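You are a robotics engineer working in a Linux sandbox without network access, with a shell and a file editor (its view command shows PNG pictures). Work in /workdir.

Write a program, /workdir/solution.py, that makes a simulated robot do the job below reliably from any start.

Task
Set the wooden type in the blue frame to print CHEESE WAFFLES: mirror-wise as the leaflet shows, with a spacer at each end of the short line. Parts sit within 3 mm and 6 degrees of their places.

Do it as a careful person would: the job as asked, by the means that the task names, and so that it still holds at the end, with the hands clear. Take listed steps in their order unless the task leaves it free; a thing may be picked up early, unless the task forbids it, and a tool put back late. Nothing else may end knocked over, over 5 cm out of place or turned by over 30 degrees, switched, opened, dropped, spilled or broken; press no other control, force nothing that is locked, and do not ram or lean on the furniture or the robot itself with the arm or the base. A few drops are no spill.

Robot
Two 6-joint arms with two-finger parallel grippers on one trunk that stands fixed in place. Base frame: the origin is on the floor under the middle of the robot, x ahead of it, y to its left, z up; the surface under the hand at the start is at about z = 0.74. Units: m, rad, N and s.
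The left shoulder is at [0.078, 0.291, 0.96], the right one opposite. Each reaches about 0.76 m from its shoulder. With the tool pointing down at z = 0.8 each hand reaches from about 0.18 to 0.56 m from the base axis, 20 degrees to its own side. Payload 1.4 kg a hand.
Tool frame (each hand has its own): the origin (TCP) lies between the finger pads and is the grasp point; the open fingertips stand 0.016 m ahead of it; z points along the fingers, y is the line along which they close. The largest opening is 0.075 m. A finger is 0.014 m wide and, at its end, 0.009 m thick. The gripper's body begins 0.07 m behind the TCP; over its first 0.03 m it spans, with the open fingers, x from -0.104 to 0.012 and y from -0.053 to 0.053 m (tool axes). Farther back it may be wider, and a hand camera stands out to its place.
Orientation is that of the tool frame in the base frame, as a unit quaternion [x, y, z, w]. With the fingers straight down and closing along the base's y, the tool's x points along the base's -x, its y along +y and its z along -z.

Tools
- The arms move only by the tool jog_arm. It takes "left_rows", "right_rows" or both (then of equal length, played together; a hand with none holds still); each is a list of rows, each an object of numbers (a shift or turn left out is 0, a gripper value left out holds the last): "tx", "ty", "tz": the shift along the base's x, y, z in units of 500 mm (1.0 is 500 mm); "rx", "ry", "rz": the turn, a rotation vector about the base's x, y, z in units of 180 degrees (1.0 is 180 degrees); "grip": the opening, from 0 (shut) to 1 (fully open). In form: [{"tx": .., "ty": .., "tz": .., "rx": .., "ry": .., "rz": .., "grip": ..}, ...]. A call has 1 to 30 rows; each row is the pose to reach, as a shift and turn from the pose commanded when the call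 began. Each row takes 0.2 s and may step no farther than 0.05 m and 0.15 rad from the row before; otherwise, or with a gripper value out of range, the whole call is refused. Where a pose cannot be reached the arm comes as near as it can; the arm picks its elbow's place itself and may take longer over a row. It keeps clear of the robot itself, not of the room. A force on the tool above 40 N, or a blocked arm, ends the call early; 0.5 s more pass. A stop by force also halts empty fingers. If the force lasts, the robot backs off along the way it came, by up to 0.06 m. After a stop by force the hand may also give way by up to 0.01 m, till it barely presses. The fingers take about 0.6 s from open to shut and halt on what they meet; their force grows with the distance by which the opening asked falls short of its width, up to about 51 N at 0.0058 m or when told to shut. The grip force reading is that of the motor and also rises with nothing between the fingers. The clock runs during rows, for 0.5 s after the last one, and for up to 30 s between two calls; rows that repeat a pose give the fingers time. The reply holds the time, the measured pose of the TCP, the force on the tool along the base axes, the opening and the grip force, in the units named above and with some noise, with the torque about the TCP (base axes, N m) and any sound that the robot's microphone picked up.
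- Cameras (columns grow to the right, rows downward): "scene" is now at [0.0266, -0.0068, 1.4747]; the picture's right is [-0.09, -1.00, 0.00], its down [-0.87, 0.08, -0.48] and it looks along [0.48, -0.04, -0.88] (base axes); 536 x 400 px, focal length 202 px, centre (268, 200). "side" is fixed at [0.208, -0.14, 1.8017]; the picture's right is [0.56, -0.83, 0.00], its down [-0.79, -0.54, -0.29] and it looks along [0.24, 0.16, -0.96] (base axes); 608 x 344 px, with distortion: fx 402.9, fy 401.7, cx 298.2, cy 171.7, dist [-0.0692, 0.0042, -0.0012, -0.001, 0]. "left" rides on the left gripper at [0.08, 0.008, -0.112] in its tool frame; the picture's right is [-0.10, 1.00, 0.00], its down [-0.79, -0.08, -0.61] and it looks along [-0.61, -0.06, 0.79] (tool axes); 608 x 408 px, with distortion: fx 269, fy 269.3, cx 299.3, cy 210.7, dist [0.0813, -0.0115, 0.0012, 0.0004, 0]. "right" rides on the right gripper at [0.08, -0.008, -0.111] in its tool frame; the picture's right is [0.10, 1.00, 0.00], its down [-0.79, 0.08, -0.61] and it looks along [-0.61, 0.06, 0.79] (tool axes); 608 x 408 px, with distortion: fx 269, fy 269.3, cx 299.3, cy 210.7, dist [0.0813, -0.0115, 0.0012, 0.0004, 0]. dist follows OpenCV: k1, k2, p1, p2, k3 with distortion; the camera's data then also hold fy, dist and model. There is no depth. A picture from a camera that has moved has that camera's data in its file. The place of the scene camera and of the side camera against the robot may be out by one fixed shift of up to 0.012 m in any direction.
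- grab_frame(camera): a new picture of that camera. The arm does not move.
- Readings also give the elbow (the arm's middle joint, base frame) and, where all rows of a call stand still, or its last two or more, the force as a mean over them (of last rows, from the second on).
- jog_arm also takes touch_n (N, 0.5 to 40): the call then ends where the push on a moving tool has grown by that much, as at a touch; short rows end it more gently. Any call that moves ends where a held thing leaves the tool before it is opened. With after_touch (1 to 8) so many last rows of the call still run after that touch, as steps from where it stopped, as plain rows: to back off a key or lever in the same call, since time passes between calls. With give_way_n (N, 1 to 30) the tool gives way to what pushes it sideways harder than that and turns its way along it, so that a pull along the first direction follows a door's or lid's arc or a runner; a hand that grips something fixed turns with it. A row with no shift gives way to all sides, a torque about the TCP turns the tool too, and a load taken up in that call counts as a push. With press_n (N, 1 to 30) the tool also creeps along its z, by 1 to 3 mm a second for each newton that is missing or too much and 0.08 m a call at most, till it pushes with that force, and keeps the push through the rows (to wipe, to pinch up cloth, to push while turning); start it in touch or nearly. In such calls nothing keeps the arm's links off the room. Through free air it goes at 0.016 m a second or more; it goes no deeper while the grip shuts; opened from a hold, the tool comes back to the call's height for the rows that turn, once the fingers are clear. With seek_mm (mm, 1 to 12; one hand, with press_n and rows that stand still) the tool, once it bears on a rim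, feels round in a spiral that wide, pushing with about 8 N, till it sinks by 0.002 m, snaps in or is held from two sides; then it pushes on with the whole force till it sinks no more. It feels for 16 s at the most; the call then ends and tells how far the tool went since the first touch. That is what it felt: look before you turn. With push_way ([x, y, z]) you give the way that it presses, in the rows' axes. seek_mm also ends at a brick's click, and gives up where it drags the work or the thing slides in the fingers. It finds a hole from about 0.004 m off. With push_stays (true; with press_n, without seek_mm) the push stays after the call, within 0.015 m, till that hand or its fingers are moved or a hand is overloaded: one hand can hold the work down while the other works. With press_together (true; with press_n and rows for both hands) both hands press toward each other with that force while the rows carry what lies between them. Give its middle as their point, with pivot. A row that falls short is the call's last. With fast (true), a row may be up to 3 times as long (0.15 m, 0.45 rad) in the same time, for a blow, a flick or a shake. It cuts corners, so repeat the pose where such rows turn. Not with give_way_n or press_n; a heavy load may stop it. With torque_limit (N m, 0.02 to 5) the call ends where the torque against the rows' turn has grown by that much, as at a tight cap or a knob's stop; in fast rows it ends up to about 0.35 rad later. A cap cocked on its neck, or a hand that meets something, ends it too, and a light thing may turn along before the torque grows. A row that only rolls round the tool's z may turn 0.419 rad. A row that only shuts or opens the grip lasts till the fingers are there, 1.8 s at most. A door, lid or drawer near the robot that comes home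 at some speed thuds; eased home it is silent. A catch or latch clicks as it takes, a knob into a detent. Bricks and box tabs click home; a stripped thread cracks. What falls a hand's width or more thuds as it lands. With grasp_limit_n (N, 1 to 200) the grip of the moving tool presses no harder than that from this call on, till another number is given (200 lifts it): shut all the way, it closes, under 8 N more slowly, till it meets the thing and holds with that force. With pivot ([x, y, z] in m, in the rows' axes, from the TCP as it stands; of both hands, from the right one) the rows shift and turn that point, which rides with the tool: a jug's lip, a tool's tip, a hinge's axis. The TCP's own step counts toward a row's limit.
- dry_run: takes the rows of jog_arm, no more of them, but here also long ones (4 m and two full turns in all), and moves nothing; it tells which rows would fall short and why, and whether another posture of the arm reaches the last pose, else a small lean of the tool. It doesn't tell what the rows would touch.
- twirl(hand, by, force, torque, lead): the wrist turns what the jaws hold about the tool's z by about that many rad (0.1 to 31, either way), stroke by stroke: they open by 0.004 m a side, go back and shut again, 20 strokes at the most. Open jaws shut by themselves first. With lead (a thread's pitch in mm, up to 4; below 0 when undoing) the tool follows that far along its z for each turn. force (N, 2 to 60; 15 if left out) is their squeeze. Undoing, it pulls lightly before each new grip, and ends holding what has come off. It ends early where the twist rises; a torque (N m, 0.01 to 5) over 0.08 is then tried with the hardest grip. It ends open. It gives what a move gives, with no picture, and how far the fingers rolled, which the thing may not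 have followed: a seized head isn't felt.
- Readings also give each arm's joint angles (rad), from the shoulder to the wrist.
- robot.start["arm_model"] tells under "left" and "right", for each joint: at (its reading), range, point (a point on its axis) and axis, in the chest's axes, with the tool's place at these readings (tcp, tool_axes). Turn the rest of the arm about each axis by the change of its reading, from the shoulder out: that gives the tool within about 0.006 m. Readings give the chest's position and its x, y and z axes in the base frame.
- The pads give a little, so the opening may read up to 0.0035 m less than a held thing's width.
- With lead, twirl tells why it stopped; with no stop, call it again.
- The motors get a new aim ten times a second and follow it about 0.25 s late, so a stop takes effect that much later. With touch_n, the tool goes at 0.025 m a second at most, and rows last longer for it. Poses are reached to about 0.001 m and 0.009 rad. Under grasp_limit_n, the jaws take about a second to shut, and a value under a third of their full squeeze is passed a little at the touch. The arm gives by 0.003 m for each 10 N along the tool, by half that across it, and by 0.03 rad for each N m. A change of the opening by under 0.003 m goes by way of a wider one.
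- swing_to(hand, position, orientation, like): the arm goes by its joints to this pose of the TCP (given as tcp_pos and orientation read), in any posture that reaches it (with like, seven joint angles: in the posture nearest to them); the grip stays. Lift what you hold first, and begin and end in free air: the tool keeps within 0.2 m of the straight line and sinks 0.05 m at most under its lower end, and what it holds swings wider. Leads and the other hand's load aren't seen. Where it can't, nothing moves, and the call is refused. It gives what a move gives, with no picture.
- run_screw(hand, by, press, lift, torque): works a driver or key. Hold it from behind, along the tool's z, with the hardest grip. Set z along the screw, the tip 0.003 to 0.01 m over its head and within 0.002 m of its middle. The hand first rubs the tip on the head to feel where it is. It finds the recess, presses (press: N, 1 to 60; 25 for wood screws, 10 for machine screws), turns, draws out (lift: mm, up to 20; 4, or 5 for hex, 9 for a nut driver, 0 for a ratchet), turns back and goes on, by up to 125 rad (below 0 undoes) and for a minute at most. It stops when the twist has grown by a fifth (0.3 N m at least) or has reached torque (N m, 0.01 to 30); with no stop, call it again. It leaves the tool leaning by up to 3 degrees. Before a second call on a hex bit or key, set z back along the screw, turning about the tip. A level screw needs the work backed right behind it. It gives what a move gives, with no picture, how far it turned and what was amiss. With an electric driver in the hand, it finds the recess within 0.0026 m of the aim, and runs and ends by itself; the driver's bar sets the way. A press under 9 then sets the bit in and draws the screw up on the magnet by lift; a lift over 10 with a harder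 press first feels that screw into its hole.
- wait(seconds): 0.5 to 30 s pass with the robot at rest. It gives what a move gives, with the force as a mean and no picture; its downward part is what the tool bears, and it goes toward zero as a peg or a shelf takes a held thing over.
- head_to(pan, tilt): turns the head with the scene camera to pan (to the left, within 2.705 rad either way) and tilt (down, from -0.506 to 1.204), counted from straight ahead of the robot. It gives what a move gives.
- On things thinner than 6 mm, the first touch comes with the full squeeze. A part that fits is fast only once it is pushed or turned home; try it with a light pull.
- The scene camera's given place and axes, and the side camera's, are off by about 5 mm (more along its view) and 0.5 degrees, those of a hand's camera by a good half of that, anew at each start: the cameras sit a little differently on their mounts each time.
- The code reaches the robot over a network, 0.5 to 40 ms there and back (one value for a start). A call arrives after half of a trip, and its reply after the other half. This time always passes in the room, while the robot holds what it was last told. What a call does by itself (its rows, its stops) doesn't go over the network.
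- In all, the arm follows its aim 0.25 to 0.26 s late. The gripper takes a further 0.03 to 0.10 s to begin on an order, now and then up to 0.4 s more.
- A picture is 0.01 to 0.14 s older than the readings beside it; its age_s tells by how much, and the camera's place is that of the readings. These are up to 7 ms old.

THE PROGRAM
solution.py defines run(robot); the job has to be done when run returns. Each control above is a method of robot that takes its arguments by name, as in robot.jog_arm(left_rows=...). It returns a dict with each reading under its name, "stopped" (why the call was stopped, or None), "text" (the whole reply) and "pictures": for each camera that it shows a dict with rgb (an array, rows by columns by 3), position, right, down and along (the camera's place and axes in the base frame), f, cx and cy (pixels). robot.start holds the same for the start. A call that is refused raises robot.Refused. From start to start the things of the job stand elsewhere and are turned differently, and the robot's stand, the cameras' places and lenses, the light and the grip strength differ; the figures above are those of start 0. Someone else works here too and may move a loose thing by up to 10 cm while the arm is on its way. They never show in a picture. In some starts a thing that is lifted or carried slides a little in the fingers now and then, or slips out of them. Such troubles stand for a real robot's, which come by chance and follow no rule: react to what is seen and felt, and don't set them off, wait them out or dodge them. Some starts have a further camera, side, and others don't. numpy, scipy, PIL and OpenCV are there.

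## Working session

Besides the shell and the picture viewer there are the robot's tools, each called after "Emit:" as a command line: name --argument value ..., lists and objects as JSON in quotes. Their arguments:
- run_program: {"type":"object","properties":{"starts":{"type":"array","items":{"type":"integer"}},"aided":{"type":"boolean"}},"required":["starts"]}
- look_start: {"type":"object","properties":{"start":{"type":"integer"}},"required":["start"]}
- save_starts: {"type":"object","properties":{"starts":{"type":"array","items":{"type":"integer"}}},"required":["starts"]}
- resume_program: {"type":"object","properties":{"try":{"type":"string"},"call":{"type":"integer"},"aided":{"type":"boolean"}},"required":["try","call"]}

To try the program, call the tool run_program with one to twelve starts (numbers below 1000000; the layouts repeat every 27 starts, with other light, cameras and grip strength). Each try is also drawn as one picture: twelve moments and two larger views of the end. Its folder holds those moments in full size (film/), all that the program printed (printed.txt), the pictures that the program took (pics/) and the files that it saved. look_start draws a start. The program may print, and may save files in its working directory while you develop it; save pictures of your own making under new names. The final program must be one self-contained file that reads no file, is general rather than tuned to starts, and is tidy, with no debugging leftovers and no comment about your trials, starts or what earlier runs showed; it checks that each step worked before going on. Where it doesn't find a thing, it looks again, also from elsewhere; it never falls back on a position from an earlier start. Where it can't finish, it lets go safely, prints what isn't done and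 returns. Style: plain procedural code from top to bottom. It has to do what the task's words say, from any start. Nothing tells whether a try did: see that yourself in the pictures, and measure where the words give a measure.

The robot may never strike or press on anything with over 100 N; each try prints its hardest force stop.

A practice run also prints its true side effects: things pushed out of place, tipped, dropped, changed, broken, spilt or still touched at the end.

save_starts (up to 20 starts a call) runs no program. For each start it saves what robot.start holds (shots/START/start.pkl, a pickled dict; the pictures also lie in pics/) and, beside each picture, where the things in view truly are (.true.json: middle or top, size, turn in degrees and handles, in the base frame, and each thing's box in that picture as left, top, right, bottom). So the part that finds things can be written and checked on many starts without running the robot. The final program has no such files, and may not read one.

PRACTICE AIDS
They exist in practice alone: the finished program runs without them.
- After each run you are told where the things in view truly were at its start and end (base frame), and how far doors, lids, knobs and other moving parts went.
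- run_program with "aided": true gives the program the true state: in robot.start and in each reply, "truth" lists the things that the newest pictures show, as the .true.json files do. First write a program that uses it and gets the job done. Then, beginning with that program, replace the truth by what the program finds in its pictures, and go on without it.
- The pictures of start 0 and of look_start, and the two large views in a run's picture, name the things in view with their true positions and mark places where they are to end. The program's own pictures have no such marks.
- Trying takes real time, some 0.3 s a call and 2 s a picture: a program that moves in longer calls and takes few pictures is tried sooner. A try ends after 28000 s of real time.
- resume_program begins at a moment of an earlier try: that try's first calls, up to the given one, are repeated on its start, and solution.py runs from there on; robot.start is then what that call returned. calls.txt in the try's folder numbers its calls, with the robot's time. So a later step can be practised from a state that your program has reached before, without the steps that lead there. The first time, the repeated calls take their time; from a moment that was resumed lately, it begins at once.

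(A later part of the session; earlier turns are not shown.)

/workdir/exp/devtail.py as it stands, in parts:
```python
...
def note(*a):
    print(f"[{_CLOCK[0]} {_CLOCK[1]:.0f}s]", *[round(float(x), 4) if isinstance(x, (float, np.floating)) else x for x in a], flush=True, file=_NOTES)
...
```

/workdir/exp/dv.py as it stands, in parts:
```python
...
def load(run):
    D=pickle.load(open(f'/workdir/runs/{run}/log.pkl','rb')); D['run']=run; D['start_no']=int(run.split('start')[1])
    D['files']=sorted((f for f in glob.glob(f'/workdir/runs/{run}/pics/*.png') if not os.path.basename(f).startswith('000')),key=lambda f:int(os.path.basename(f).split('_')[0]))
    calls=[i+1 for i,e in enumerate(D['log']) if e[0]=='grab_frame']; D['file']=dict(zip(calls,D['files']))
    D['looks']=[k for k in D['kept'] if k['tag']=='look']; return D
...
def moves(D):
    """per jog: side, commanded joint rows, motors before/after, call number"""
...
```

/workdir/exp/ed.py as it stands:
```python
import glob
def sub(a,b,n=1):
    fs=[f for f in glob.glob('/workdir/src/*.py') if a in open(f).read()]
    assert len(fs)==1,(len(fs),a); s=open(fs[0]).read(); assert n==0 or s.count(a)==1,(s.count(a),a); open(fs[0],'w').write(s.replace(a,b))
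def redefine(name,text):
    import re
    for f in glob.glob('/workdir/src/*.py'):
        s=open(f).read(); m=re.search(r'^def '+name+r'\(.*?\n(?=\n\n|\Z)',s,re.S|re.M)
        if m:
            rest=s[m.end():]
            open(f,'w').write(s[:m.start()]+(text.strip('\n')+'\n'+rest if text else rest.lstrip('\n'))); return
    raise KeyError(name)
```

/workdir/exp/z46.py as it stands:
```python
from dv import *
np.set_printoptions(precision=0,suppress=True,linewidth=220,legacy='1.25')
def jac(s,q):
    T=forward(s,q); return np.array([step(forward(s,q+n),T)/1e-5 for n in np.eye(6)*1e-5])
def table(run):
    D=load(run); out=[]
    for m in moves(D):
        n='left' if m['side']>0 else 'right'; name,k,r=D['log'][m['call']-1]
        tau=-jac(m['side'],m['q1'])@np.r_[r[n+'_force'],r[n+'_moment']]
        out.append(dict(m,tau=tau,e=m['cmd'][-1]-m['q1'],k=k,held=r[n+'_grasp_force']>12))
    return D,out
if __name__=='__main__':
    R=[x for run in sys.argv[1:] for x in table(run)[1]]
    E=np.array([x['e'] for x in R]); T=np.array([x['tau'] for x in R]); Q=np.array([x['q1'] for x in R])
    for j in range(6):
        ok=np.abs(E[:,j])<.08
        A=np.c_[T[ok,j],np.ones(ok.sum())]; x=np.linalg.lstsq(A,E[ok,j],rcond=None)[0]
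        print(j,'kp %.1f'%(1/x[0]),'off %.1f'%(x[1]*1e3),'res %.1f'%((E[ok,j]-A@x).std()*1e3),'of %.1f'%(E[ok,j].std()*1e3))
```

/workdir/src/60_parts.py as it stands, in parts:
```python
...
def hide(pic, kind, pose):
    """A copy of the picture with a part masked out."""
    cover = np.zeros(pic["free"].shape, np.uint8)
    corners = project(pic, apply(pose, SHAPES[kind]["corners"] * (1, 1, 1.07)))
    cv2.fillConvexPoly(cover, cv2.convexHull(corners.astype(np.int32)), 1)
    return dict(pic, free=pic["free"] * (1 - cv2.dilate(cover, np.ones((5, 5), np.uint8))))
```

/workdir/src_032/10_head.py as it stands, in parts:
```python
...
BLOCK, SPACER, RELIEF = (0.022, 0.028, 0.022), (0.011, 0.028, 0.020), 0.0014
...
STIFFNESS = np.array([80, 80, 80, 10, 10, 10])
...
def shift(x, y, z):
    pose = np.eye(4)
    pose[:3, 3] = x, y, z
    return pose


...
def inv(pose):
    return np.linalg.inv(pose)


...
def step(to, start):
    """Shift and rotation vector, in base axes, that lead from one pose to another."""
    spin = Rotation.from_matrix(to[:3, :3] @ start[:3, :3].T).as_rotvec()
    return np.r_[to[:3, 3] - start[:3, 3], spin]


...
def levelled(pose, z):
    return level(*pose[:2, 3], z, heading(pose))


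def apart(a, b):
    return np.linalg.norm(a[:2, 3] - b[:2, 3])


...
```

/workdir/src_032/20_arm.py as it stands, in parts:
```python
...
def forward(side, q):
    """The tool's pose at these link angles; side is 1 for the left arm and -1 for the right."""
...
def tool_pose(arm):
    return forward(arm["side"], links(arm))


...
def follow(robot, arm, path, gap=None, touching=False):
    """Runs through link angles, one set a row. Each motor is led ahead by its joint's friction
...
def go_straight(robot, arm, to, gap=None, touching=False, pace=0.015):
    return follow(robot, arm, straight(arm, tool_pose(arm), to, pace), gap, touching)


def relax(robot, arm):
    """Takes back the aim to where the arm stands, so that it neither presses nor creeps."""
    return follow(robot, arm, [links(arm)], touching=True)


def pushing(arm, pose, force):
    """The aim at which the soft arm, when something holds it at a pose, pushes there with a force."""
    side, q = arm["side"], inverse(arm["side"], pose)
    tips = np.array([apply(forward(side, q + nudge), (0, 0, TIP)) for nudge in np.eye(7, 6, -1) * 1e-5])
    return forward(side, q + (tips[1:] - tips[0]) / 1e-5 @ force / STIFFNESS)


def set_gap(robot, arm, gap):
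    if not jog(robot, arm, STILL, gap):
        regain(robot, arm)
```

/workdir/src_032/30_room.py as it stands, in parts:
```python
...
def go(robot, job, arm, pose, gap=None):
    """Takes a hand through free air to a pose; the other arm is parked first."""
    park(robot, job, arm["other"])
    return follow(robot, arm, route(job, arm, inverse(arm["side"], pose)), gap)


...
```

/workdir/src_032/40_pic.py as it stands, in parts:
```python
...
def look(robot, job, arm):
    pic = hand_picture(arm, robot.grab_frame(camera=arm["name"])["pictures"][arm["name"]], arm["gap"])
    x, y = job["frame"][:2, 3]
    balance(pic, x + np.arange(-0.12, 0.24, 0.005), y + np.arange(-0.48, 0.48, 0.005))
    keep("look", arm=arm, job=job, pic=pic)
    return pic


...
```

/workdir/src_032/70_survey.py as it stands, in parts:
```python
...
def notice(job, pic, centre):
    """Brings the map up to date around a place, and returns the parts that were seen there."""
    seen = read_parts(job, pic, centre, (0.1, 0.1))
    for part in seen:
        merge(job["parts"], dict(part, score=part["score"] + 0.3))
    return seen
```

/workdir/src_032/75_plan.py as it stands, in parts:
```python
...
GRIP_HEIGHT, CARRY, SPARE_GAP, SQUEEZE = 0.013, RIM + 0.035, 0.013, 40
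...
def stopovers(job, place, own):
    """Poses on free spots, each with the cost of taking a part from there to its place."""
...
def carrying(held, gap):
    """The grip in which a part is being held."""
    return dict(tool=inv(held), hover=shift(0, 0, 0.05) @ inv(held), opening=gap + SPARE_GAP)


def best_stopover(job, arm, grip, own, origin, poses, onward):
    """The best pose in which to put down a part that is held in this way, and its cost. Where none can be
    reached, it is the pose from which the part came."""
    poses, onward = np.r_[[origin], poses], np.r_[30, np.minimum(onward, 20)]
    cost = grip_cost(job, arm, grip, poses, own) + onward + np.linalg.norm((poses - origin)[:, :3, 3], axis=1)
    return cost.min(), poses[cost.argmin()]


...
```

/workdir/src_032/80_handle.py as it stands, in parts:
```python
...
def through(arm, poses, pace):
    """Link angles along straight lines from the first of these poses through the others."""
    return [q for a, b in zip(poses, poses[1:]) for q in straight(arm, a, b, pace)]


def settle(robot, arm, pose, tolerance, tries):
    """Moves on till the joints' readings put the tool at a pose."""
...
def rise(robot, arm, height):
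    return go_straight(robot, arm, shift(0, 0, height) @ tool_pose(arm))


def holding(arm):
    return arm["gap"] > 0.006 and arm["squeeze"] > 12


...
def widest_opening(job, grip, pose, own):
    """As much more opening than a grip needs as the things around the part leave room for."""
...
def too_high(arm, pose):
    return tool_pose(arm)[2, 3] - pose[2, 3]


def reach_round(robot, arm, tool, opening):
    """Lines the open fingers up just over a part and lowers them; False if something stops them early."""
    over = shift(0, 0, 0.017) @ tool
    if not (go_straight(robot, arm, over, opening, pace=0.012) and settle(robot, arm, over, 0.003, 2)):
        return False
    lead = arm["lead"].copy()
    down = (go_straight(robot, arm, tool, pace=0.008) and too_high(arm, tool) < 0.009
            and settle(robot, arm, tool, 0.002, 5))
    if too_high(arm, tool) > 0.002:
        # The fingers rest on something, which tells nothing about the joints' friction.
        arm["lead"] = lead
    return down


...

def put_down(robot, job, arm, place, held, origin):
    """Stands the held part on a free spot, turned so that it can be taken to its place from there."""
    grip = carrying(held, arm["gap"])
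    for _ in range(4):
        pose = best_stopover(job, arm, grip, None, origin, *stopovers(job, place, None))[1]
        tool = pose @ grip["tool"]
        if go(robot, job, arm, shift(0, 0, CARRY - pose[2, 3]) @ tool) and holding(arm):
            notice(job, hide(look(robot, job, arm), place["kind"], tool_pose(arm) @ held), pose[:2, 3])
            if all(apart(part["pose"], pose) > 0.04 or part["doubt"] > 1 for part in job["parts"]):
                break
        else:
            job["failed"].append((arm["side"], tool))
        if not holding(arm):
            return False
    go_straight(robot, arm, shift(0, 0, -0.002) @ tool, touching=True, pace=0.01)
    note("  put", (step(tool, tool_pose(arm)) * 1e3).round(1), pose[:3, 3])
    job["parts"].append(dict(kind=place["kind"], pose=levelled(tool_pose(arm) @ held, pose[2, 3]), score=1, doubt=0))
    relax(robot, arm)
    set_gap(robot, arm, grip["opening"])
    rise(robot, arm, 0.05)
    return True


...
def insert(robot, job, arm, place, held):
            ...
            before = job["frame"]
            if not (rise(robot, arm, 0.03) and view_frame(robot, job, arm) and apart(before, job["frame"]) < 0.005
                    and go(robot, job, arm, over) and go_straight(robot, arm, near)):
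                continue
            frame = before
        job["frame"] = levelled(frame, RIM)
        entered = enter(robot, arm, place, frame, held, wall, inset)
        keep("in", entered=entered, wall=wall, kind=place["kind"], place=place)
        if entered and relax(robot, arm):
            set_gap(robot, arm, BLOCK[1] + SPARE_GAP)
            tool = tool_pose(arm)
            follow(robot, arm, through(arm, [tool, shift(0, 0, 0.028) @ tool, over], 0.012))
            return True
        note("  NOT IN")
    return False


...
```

```bash
cd /workdir/exp; python3 - <<'E'
from z46 import *
D,R=table('033_start653')
for x in R:
    if 266<=x['call']<=300: print(x['call'],x['side'],len(x['cmd'])-1,'e',x['e']*1e3,'tau/kp',x['tau']/STIFFNESS*1e3,'dq',(x['q1']-x['q0'])*1e3,int(x['held']))
E
```

```text
266 -1 14 e [ 19.  13.  31. -31. -17.  -2.] tau/kp [  3.   6.   6.  -7. -24.  -7.] dq [  498.  1117.   333.  -691.  -196. -1735.] 0
268 -1 5 e [18. 11. -3. -2.  1. 20.] tau/kp [   6.  -11.  -28. -129.  -37.  -17.] dq [  27.   93. -143.   44.    0.   32.] 0
270 -1 7 e [  0.  15.  30. -30.   1.  -7.] tau/kp [-1.  6.  6. -0. 13. -9.] dq [ -22.   21.  213. -233.    0.  -51.] 0
271 -1 5 e [ 15.  11.  30. -28.   1.  18.] tau/kp [  2.  11.  10.   9. -25.  14.] dq [ 14.  63.  21. -83.   0.   7.] 0
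272 -1 2 e [  8.  -5.   8. -14.  -1.   5.] tau/kp [  0.  -6. -15. -70.   2. -11.] dq [-2. -2.  0.  1.  2.  0.] 0
273 -1 1 e [ 12.  -5.   8. -14.   1.   7.] tau/kp [ -1.  -3. -11. -60.  14. -15.] dq [-4.  0.  0.  0. -2. -2.] 1
274 -1 2 e [ 10.  -7.   8. -14.  -1.   7.] tau/kp [ -1.  -4. -10. -44.  10. -14.] dq [2. 2. 0. 0. 2. 0.] 1
275 -1 6 e [  4. -20.  -6.  -1.   3.   3.] tau/kp [  2. -12. -13. -12. -10.   1.] dq [   2. -184.  -86.  261.   -2.    2.] 1
276 -1 12 e [11. 11. 10. -6.  3. 16.] tau/kp [   2.  -24.  -50. -341.   -5.  -51.] dq [  241.   861. -1350.   410.    -2.   389.] 1
278 -1 9 e [ -2.  26.  24. -20.   1.  -7.] tau/kp [-6. 17. 11. 13. 17. -5.] dq [ -12.   59.  122. -191.    0.   -7.] 1
279 -1 2 e [  4.  -5.  13. -15.   1.   2.] tau/kp [  2.  -7. -10. -52.  -7.  -5.] dq [ 1. -1.  0.  0.  0.  2.] 1
280 -1 1 e [  4.  -5.  13. -15.   1.   2.] tau/kp [-1. -1. -1. -5.  6. -1.] dq [0. 0. 0. 0. 0. 0.] 0
281 -1 6 e [  5. -37.  -7.   1.   2.   6.] tau/kp [ -2. -22. -13.  -9.   6.  -1.] dq [  0. -53. -79. 147.  -1.  -2.] 0
283 -1 16 e [-19. -19.  24.  15.  -2.  -5.] tau/kp [  0.   3.  17.  88. -19.  15.] dq [ -691. -1977.   966.   324.   254.  1389.] 0
284 1 16 e [ -6.  15.   5. -29.   1. -11.] tau/kp [   8.  -19.  -41. -285.    0.  -54.] dq [ -670.  1991. -1000.  -242.     3. -1103.] 0
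286 1 5 e [  4. -36.  23. -20.  -1.   5.] tau/kp [ -6.  12.  38. 253.  -0.  49.] dq [  37. -120.  218.  -95.   -2.   39.] 0
288 1 7 e [-12.  27. -11. -21.  -6. -19.] tau/kp [   2.  -21.  -43. -276.   10.  -52.] dq [ -21.  155. -124.  -38.  -21.  -60.] 0
289 1 5 e [ -5.  20.  18. -21.  11.  -6.] tau/kp [-4.  9.  7. 13. 11.  5.] dq [  0.  37.  14. -45.  13.   0.] 0
290 1 3 e [ -6.  27.  22. -22.   9.  -6.] tau/kp [ -1.  14.   3. -42.  -2.  -4.] dq [  1.   2.   0. -13.   3.   0.] 0
291 1 3 e [ -4.  26.  24. -25. -13.  -6.] tau/kp [  2.  25.   9. -47. -21.  -3.] dq [ -1.  10.   2. -10.  -9.   0.] 0
292 1 3 e [ -5.  36.  27. -37.  12.  -6.] tau/kp [ -0.  43.  25.   9. -21.   9.] dq [ 0.  0.  0. -2.  6.  0.] 0
293 1 4 e [ -5. -42.   4.  -5.  -1.  -6.] tau/kp [ -5. -20.  -8.  22.  29.   3.] dq [  0. -14. -23.  47.  -2.   0.] 0
294 1 4 e [-11. -38.  21.   0.  12. -14.] tau/kp [-10.   1.  22. 194.  39.  18.] dq [ -4. -36.   3.  32.   2.  -9.] 0
295 1 4 e [ -5.  22.  32. -30.  12.  12.] tau/kp [-9. 19. 10. -7. 12. 10.] dq [  0.  24.   9. -39.   0.   2.] 0
296 1 3 e [ -5.  23.  24. -21.  12.  10.] tau/kp [-3. 19. 12. 15. -3. 12.] dq [  0.   0.  12. -12.   0.   2.] 0
297 1 2 e [ -4.  -5.  13. -15.  -1.  -4.] tau/kp [ -6.  -7.  -9. -43.  26. -17.] dq [-1. -2. -1.  2. -2. -2.] 0
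298 1 1 e [ -4.  -5.  13. -15.  -1.  -2.] tau/kp [ -3.  -2.  -4. -23.  11. -12.] dq [ 0.  0.  0.  0.  0. -2.] 1
299 1 2 e [ -4.  -5.  13. -15.  -1.  -2.] tau/kp [ -4.  -0.  -6. -44.  11. -13.] dq [0. 0. 0. 0. 0. 0.] 1
300 1 6 e [ -5. -43.   2.   0.  -3.  -8.] tau/kp [ -4. -17.  -7.  33.  24.  -5.] dq [  0. -66. -93. 162.   0.   2.] 1
```

```bash
cd /workdir/exp; cat > z47.py <<'E'
from z46 import *
R=[]
for run in sys.argv[1:]:
    D,r=table(run)
    for x in r:
        n='left' if x['side']>0 else 'right'; x['M']=np.array(D['log'][x['call']-1][2][n+'_moment']); x['J']=jac(x['side'],x['q1']); x['run']=run
    R+=r
R=[x for x in R if np.abs(x['e']).max()<.08]
F=np.array([x['force'] for x in R]); M=np.array([x['M'] for x in R]); J=np.array([x['J'] for x in R]); E=np.array([x['e'] for x in R]); Q=np.array([x['q1'] for x in R])
np.set_printoptions(precision=2)
def fitrep(name,P,Y):
    # P: n x 6(joint) x 3 -> Y
    A=np.concatenate([P*E[:,:,None],P],1).transpose(0,2,1).reshape(-1,12); x=np.linalg.lstsq(A,Y.ravel(),rcond=None)[0]
    print(name,'kp',x[:6],'off',x[6:],'res',(Y.ravel()-A@x).std().round(3),'of',Y.std().round(3))
for lam in (0,.01,.03,.06):
    Jv=J[:,:,:3]; fitrep('force-only %g'%lam,-Jv@np.linalg.inv(Jv.transpose(0,2,1)@Jv+lam**2*np.eye(3)),F)
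for lam in (0,.01,.03,.06,.1):
    G=-J@np.linalg.inv(J.transpose(0,2,1)@J+lam**2*np.eye(6)); fitrep('full %g'%lam,G[:,:,:3],F); fitrep('   M',G[:,:,3:],M)
E
python3 z47.py 033_start653
```

```text
force-only 0 kp [ 37.86  45.64 112.6   15.01  22.03 -12.63] off [-0.03 -0.1  -0.79 -0.06 -0.27 -1.64] res 2.447 of 3.668
force-only 0.01 kp [ 37.91  45.71 112.73  15.06  22.04 -12.65] off [-0.03 -0.1  -0.79 -0.06 -0.27 -1.64] res 2.447 of 3.668
force-only 0.03 kp [ 38.26  46.25 113.82  15.4   22.14 -12.8 ] off [-0.03 -0.11 -0.79 -0.06 -0.28 -1.66] res 2.445 of 3.668
force-only 0.06 kp [ 39.44  47.97 117.37  16.53  22.48 -13.29] off [-0.03 -0.12 -0.8  -0.08 -0.28 -1.72] res 2.441 of 3.668
full 0 kp [-0.66 37.05 28.36  2.59 -2.8   3.25] off [ 0.62  0.55  0.31  0.45 -0.21 -0.63] res 2.298 of 3.668
   M kp [-1.73 -0.15  0.59  0.73  1.54  1.7 ] off [ 0.01  0.08  0.04  0.   -0.01  0.  ] res 0.059 of 0.069
full 0.01 kp [  0.41  37.33  28.63   2.59 -10.69   6.86] off [ 0.57  0.53  0.29  0.43 -0.16 -0.58] res 2.29 of 3.668
   M kp [-2.61 -0.15  0.59  0.75  2.04  2.93] off [ 0.01  0.08  0.04 -0.   -0.01  0.  ] res 0.056 of 0.069
full 0.03 kp [ 19.63  39.46  30.79   2.38 -38.15   5.69] off [ 0.37  0.54  0.29  0.44  0.11 -0.39] res 2.241 of 3.668
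   M kp [-1.11 -0.14  0.66  0.79  2.44  3.82] off [-0.04  0.08  0.04  0.    0.01  0.  ] res 0.054 of 0.069
full 0.06 kp [ 34.86  45.48  37.49   2.33 -16.02   2.78] off [ 0.58  0.52  0.22  0.43  0.32 -0.6 ] res 2.174 of 3.668
   M kp [ 1.51 -0.13  0.92  0.86  2.67  4.04] off [-0.06  0.08  0.08  0.03  0.02 -0.  ] res 0.052 of 0.069
full 0.1 kp [43.41 55.89 51.81  2.72 -3.59  2.47] off [ 0.28  0.52  0.1   0.45  0.46 -0.3 ] res 2.137 of 3.668
   M kp [ 2.19 -0.11  1.47  1.01  2.76  4.34] off [-0.05  0.1   0.17  0.07  0.02 -0.  ] res 0.052 of 0.069
```

```bash
cd /workdir/exp; cat > z48.py <<'E'
from dv import *
np.set_printoptions(precision=0,suppress=True,linewidth=220,legacy='1.25')
rows=[]
for d in sorted(sum([glob.glob(f'../runs/{r}_*') for r in sys.argv[1:]],[])):
    if not os.path.exists(d+'/log.pkl'): continue
    D=load(os.path.basename(d)); M={m['call']:m for m in moves(D)}
    puts={int(l[1:].split()[0]):l for l in open(d+'/notes.txt') if '  put ' in l}
    for c,m in M.items():
        k=D['log'][c-1][1]; s=m['side']; n='left' if s>0 else 'right'
        if len(m['cmd'])==3 and 'fast' in k and c+1 in M and c-1 in M and forward(s,m['q1'])[2,3]<.81:
            k2=D['log'][c][1]
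            ctx='shut' if 'grasp_limit_n' in k2 else 'put' if c-1 in puts else 'slot' if 'grip' in k2[n+'_rows'][0] else 'other'
            a=step(forward(s,m['q1']),forward(s,m['q0']))[:3]*1e3; b=step(forward(s,M[c+1]['q1']),forward(s,m['q1']))[:3]*1e3
            miss=np.array(puts[c-1].split('[')[2].split(']')[0].split(),float)[:3] if ctx=='put' else np.zeros(3)
            rows.append((ctx,D['run'],c,np.degrees(m['q1'][2]),a,b,miss,(m['cmd'][-1]-m['q0'])*1e3,(m['q1']-m['q0'])*1e3,(M[c-1]['cmd'][-1]-m['q0'])*1e3))
pickle.dump(rows,open('z48.pkl','wb'))
for ctx in ('shut','put','slot'):
    S=[r for r in rows if r[0]==ctx]; A=np.array([r[4] for r in S]); B=np.array([r[5] for r in S])
    P=lambda v:np.percentile(v,(0,1,10,50,90,99,100)).round(1).tolist()
    print(ctx,len(S),'relax dz',P(A[:,2]),'dxy',P(np.hypot(*A[:,:2].T)),'\n    then dz',P(B[:,2]),'dxy',P(np.hypot(*B[:,:2].T)))
    if ctx=='put': print('    miss z',P([r[6][2] for r in S]),' released at',P([r[4][2]-r[6][2] for r in S]))
for r in rows:
    if r[4][2]+r[5][2]>6: print(r[0],r[1],r[2],'el %.0f'%r[3],r[4],r[5],'aim-q',r[7][1:4],'dq',r[8][1:4],'before',r[9][1:4])
E
python3 z48.py 026 027 029 030 031 033
```

```text
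shut 1372 relax dz [-4.9, -1.8, -0.4, 0.4, 1.2, 2.8, 12.9] dxy [0.0, 0.0, 0.3, 0.8, 1.8, 3.3, 6.5] 
    then dz [-5.0, -1.2, -0.2, 0.0, 0.7, 2.7, 10.9] dxy [0.0, 0.0, 0.0, 0.4, 1.2, 3.2, 6.6]
put 423 relax dz [-2.2, -0.5, -0.0, 0.6, 1.4, 2.8, 4.2] dxy [0.0, 0.0, 0.3, 0.9, 1.7, 2.9, 5.3] 
    then dz [-5.5, -3.0, -0.5, 0.0, 0.3, 0.9, 2.7] dxy [0.0, 0.0, 0.0, 0.4, 1.1, 3.2, 5.0]
    miss z [-4.9, -3.8, -1.3, 1.5, 3.5, 5.7, 8.4]  released at [-7.0, -5.7, -3.1, -0.8, 2.2, 5.2, 7.9]
slot 925 relax dz [-0.9, -0.5, 0.0, 0.8, 2.0, 5.4, 10.0] dxy [0.0, 0.1, 0.4, 0.9, 1.6, 2.4, 2.9] 
    then dz [-5.1, -1.7, -0.3, 0.0, 0.7, 3.0, 7.5] dxy [0.0, 0.0, 0.0, 0.7, 2.8, 5.6, 10.2]
slot 026_start363 143 el 55 [ 1. -0.  6.] [-1.  1.  0.] aim-q [  1.  10. -16.] dq [  0. -25.  28.] before [ 31.  19. -29.]
slot 026_start363 199 el 44 [0. 0. 6.] [ 0. -0.  1.] aim-q [ -7.   9. -15.] dq [-7. -7. 14.] before [ 24.  56. -18.]
shut 026_start363 377 el 51 [ 4. -1.  6.] [-0.  0.  3.] aim-q [-16.  13. -12.] dq [  0. -16.   0.] before [-51.  24. -20.]
slot 026_start366 383 el 49 [ 1. -1.  2.] [5. 1. 7.] aim-q [-9.  2. -1.] dq [-4.  1.  0.] before [ 23.  39. -12.]
other 027_start403 465 el 136 [1. 0. 1.] [ 9.  3. 42.] aim-q [  2. -14.   4.] dq [-2. -2.  0.] before [33. 22.  8.]
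slot 027_start421 620 el 54 [ 1. -1.  5.] [ 1. -2.  3.] aim-q [ -7.  18. -22.] dq [  0. -21.  21.] before [ 34.  44. -11.]
other 027_start421 652 el 149 [0. 0. 0.] [ 7.  6. 45.] aim-q [-8.  4. -2.] dq [ 0.  0. -2.] before [ 3. 20. 37.]
slot 029_start540 351 el 85 [-0. -1.  1.] [ 8. -7.  7.] aim-q [  6. -20.  -2.] dq [-2.  0.  0.] before [48. -2. 17.]
shut 029_start550 274 el 63 [2. 2. 1.] [2. 3. 7.] aim-q [-2. -3. -5.] dq [ 2. -9.  0.] before [-33.  -1. -23.]
shut 029_start550 341 el 33 [-1. -2.  0.] [ 5. -1. 11.] aim-q [-1. -0. -6.] dq [-2.  2.  0.] before [31. -0. 10.]
shut 029_start555 560 el 43 [ 5.  2. 10.] [ 0. -0.  0.] aim-q [ 3. -4. -6.] dq [ -5. -21.   5.] before [ 43.  -5. -14.]
shut 029_start555 567 el 42 [ 5.  2. 10.] [ 0.  0. -0.] aim-q [  1.   3. -16.] dq [ -9. -12.  -4.] before [ 28.  29. -40.]
shut 029_start555 577 el 41 [ 6.  3. 13.] [-0. -0. -1.] aim-q [ -2.   8. -17.] dq [ -8. -23.   4.] before [ 32.  31. -33.]
shut 029_start555 592 el 46 [-1.  1. -0.] [5. 2. 8.] aim-q [ -5.  13. -17.] dq [-4.  9. -3.] before [ -5.  28. -28.]
slot 029_start556 218 el 54 [1. 0. 6.] [ 1. -1.  2.] aim-q [ -7.  10. -11.] dq [  0. -26.  30.] before [ 12.  65. -55.]
slot 029_start561 206 el 58 [-0. -0.  5.] [ 3. -3.  4.] aim-q [-6.  3. -9.] dq [ -3. -14.  19.] before [ 22.  24. -22.]
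slot 030_start544 264 el 71 [0. 1. 1.] [5. 3. 5.] aim-q [ 6. -6. -8.] dq [-3.  0. -1.] before [51. 18. -1.]
slot 030_start549 288 el 41 [ 0. -1.  6.] [ 0. -0.  0.] aim-q [ -4.  10. -15.] dq [  1. -27.  26.] before [ 33.  14. -12.]
slot 030_start552 188 el 44 [-0. -1.  6.] [ 5. -2.  5.] aim-q [ -3.   5. -10.] dq [ -2. -19.  23.] before [ 18.  66. -32.]
slot 030_start552 392 el 47 [ 1. -0.  5.] [ 5. -1.  6.] aim-q [ -7.  13. -16.] dq [-7. -5.  5.] before [ 23.  59. -22.]
slot 030_start552 477 el 58 [ 2. -1. 10.] [ 2. -2.  2.] aim-q [-6.  8. -6.] dq [ -2. -37.  40.] before [ 20.  45. -25.]
slot 031_start633 232 el 47 [ 0. -0.  6.] [ 2. -2.  1.] aim-q [-4.  7. -9.] dq [-7. -9. 15.] before [23. 51. -9.]
slot 031_start633 312 el 45 [-0. -0.  9.] [ 6. -2.  3.] aim-q [-10.  21. -21.] dq [ -5. -24.  32.] before [ 15.  80. -35.]
```

```bash
cd /workdir && PYTHONPATH=exp python3 - <<'E'
from ed import *
sub('''    over = shift(0, 0, 0.017) @ tool
    if not (go_straight(robot, arm, over, opening, pace=0.012) and settle(robot, arm, over, 0.003, 2)):''',
'''    over = shift(0, 0, 0.018 + abs(tool[2, 1]) * opening / 2) @ tool
    if not (go_straight(robot, arm, over, opening, pace=0.012) and settle(robot, arm, over, 0.003, 3)):''')
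sub('''def put_down(robot, job, arm, place, held, origin):
''','''def press_down(robot, arm, tool):
    """Lowers a held part on to what it is to stand on, pressing harder while the tool stays above its pose."""
    aim = tool_pose(arm)
    for force in (2, 4, 6):
        start, aim = aim, pushing(arm, tool, (0, 0, -force))
        if not follow(robot, arm, through(arm, [start, aim], 0.008), touching=True):
            return False
        note("   pressed", force, (step(tool, tool_pose(arm)) * 1e3).round(1))
        if too_high(arm, tool) < 0.002:
            break
    return True


def let_go(robot, arm, gap):
    """Opens the fingers on a part that is down. Where the relaxed arm lifts it again, it is held down instead."""
    down = tool_pose(arm)
    if not (relax(robot, arm) and (too_high(arm, down) < 0.003 or press_down(robot, arm, down))):
        return False
    note("  let go", (step(down, tool_pose(arm)) * 1e3).round(1))
    set_gap(robot, arm, gap)
    return True


def put_down(robot, job, arm, place, held, origin):
''')
redefine('put_down','''
def put_down(robot, job, arm, place, held, origin):
    """Stands the held part on a free spot, turned so that it can be taken to its place from there."""
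    grip = carrying(held, arm["gap"])
    for last in (False, False, False, False, True):
        pose = best_stopover(job, arm, grip, None, origin, *stopovers(job, place, None))[1]
        tool = pose @ grip["tool"]
        there = go(robot, job, arm, shift(0, 0, CARRY - pose[2, 3]) @ tool)
        if not holding(arm):
            return False
        notice(job, hide(look(robot, job, arm), place["kind"], tool_pose(arm) @ held), pose[:2, 3])
        free = all(apart(part["pose"], pose) > 0.04 or part["doubt"] > 1 for part in job["parts"])
        if (there and free or last) and press_down(robot, arm, tool):
            note("  put", (step(tool, tool_pose(arm)) * 1e3).round(1), pose[:3, 3])
            stands = levelled(tool_pose(arm) @ held, pose[2, 3])
            if let_go(robot, arm, widest_opening(job, grip, pose, None)):
                job["parts"].append(dict(kind=place["kind"], pose=stands, score=1, doubt=0))
                rise(robot, arm, 0.05)
                return True
        job["failed"].append((arm["side"], tool))
    return False
''')
sub('''        if entered and relax(robot, arm):
            set_gap(robot, arm, BLOCK[1] + SPARE_GAP)
''','''        if entered and let_go(robot, arm, BLOCK[1] + SPARE_GAP):
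''')
E
python3 - <<'E'
import glob,re,collections
C=collections.Counter(); B=collections.Counter()
for f in glob.glob('/workdir/runs/0*/notes.txt'):
    if f.split('/')[3][:3] not in ('026','027','029','030','031','033'): continue
    for blk in re.split(r'(?=\] PLAN)',open(f).read())[1:]:
        m=re.match(r'\] PLAN (\S) \S+ (\S+) \S+ \[\s*(\S+)\s+(\S+)\]',blk); key=(m[1]=='_',abs(round(float(m[4]))))
        C[key]+=1; B[key]+='blocked' in blk or 'BADGRIP' in blk
print({k:(C[k],B[k]) for k in sorted(C)})
E
```

```text
{(False, 0): (1160, 15), (False, 8): (5, 1), (False, 9): (24, 0), (False, 12): (6, 3), (False, 14): (1, 0), (False, 16): (5, 0), (False, 17): (1, 0), (False, 18): (4, 0), (True, 0): (182, 3), (True, 7): (2, 0), (True, 9): (3, 1), (True, 13): (3, 0), (True, 14): (14, 2), (True, 16): (6, 6), (True, 17): (6, 0), (True, 18): (1, 0)}
```

```bash
cd /workdir; ls; wc -l src/*.py
```

```text
build.py
bx.sh
exp
final_032.py
pics
runs
shots
solution.py
src
src_016
src_017
src_018
src_019
src_020
src_023
src_026
src_027
src_029
src_030
src_032
start0
view
  107 src/10_head.py
  172 src/20_arm.py
   99 src/30_room.py
  125 src/40_pic.py
  196 src/50_frame.py
  292 src/60_parts.py
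   67 src/70_survey.py
  211 src/75_plan.py
  469 src/80_handle.py
   25 src/90_run.py
 1763 total
```

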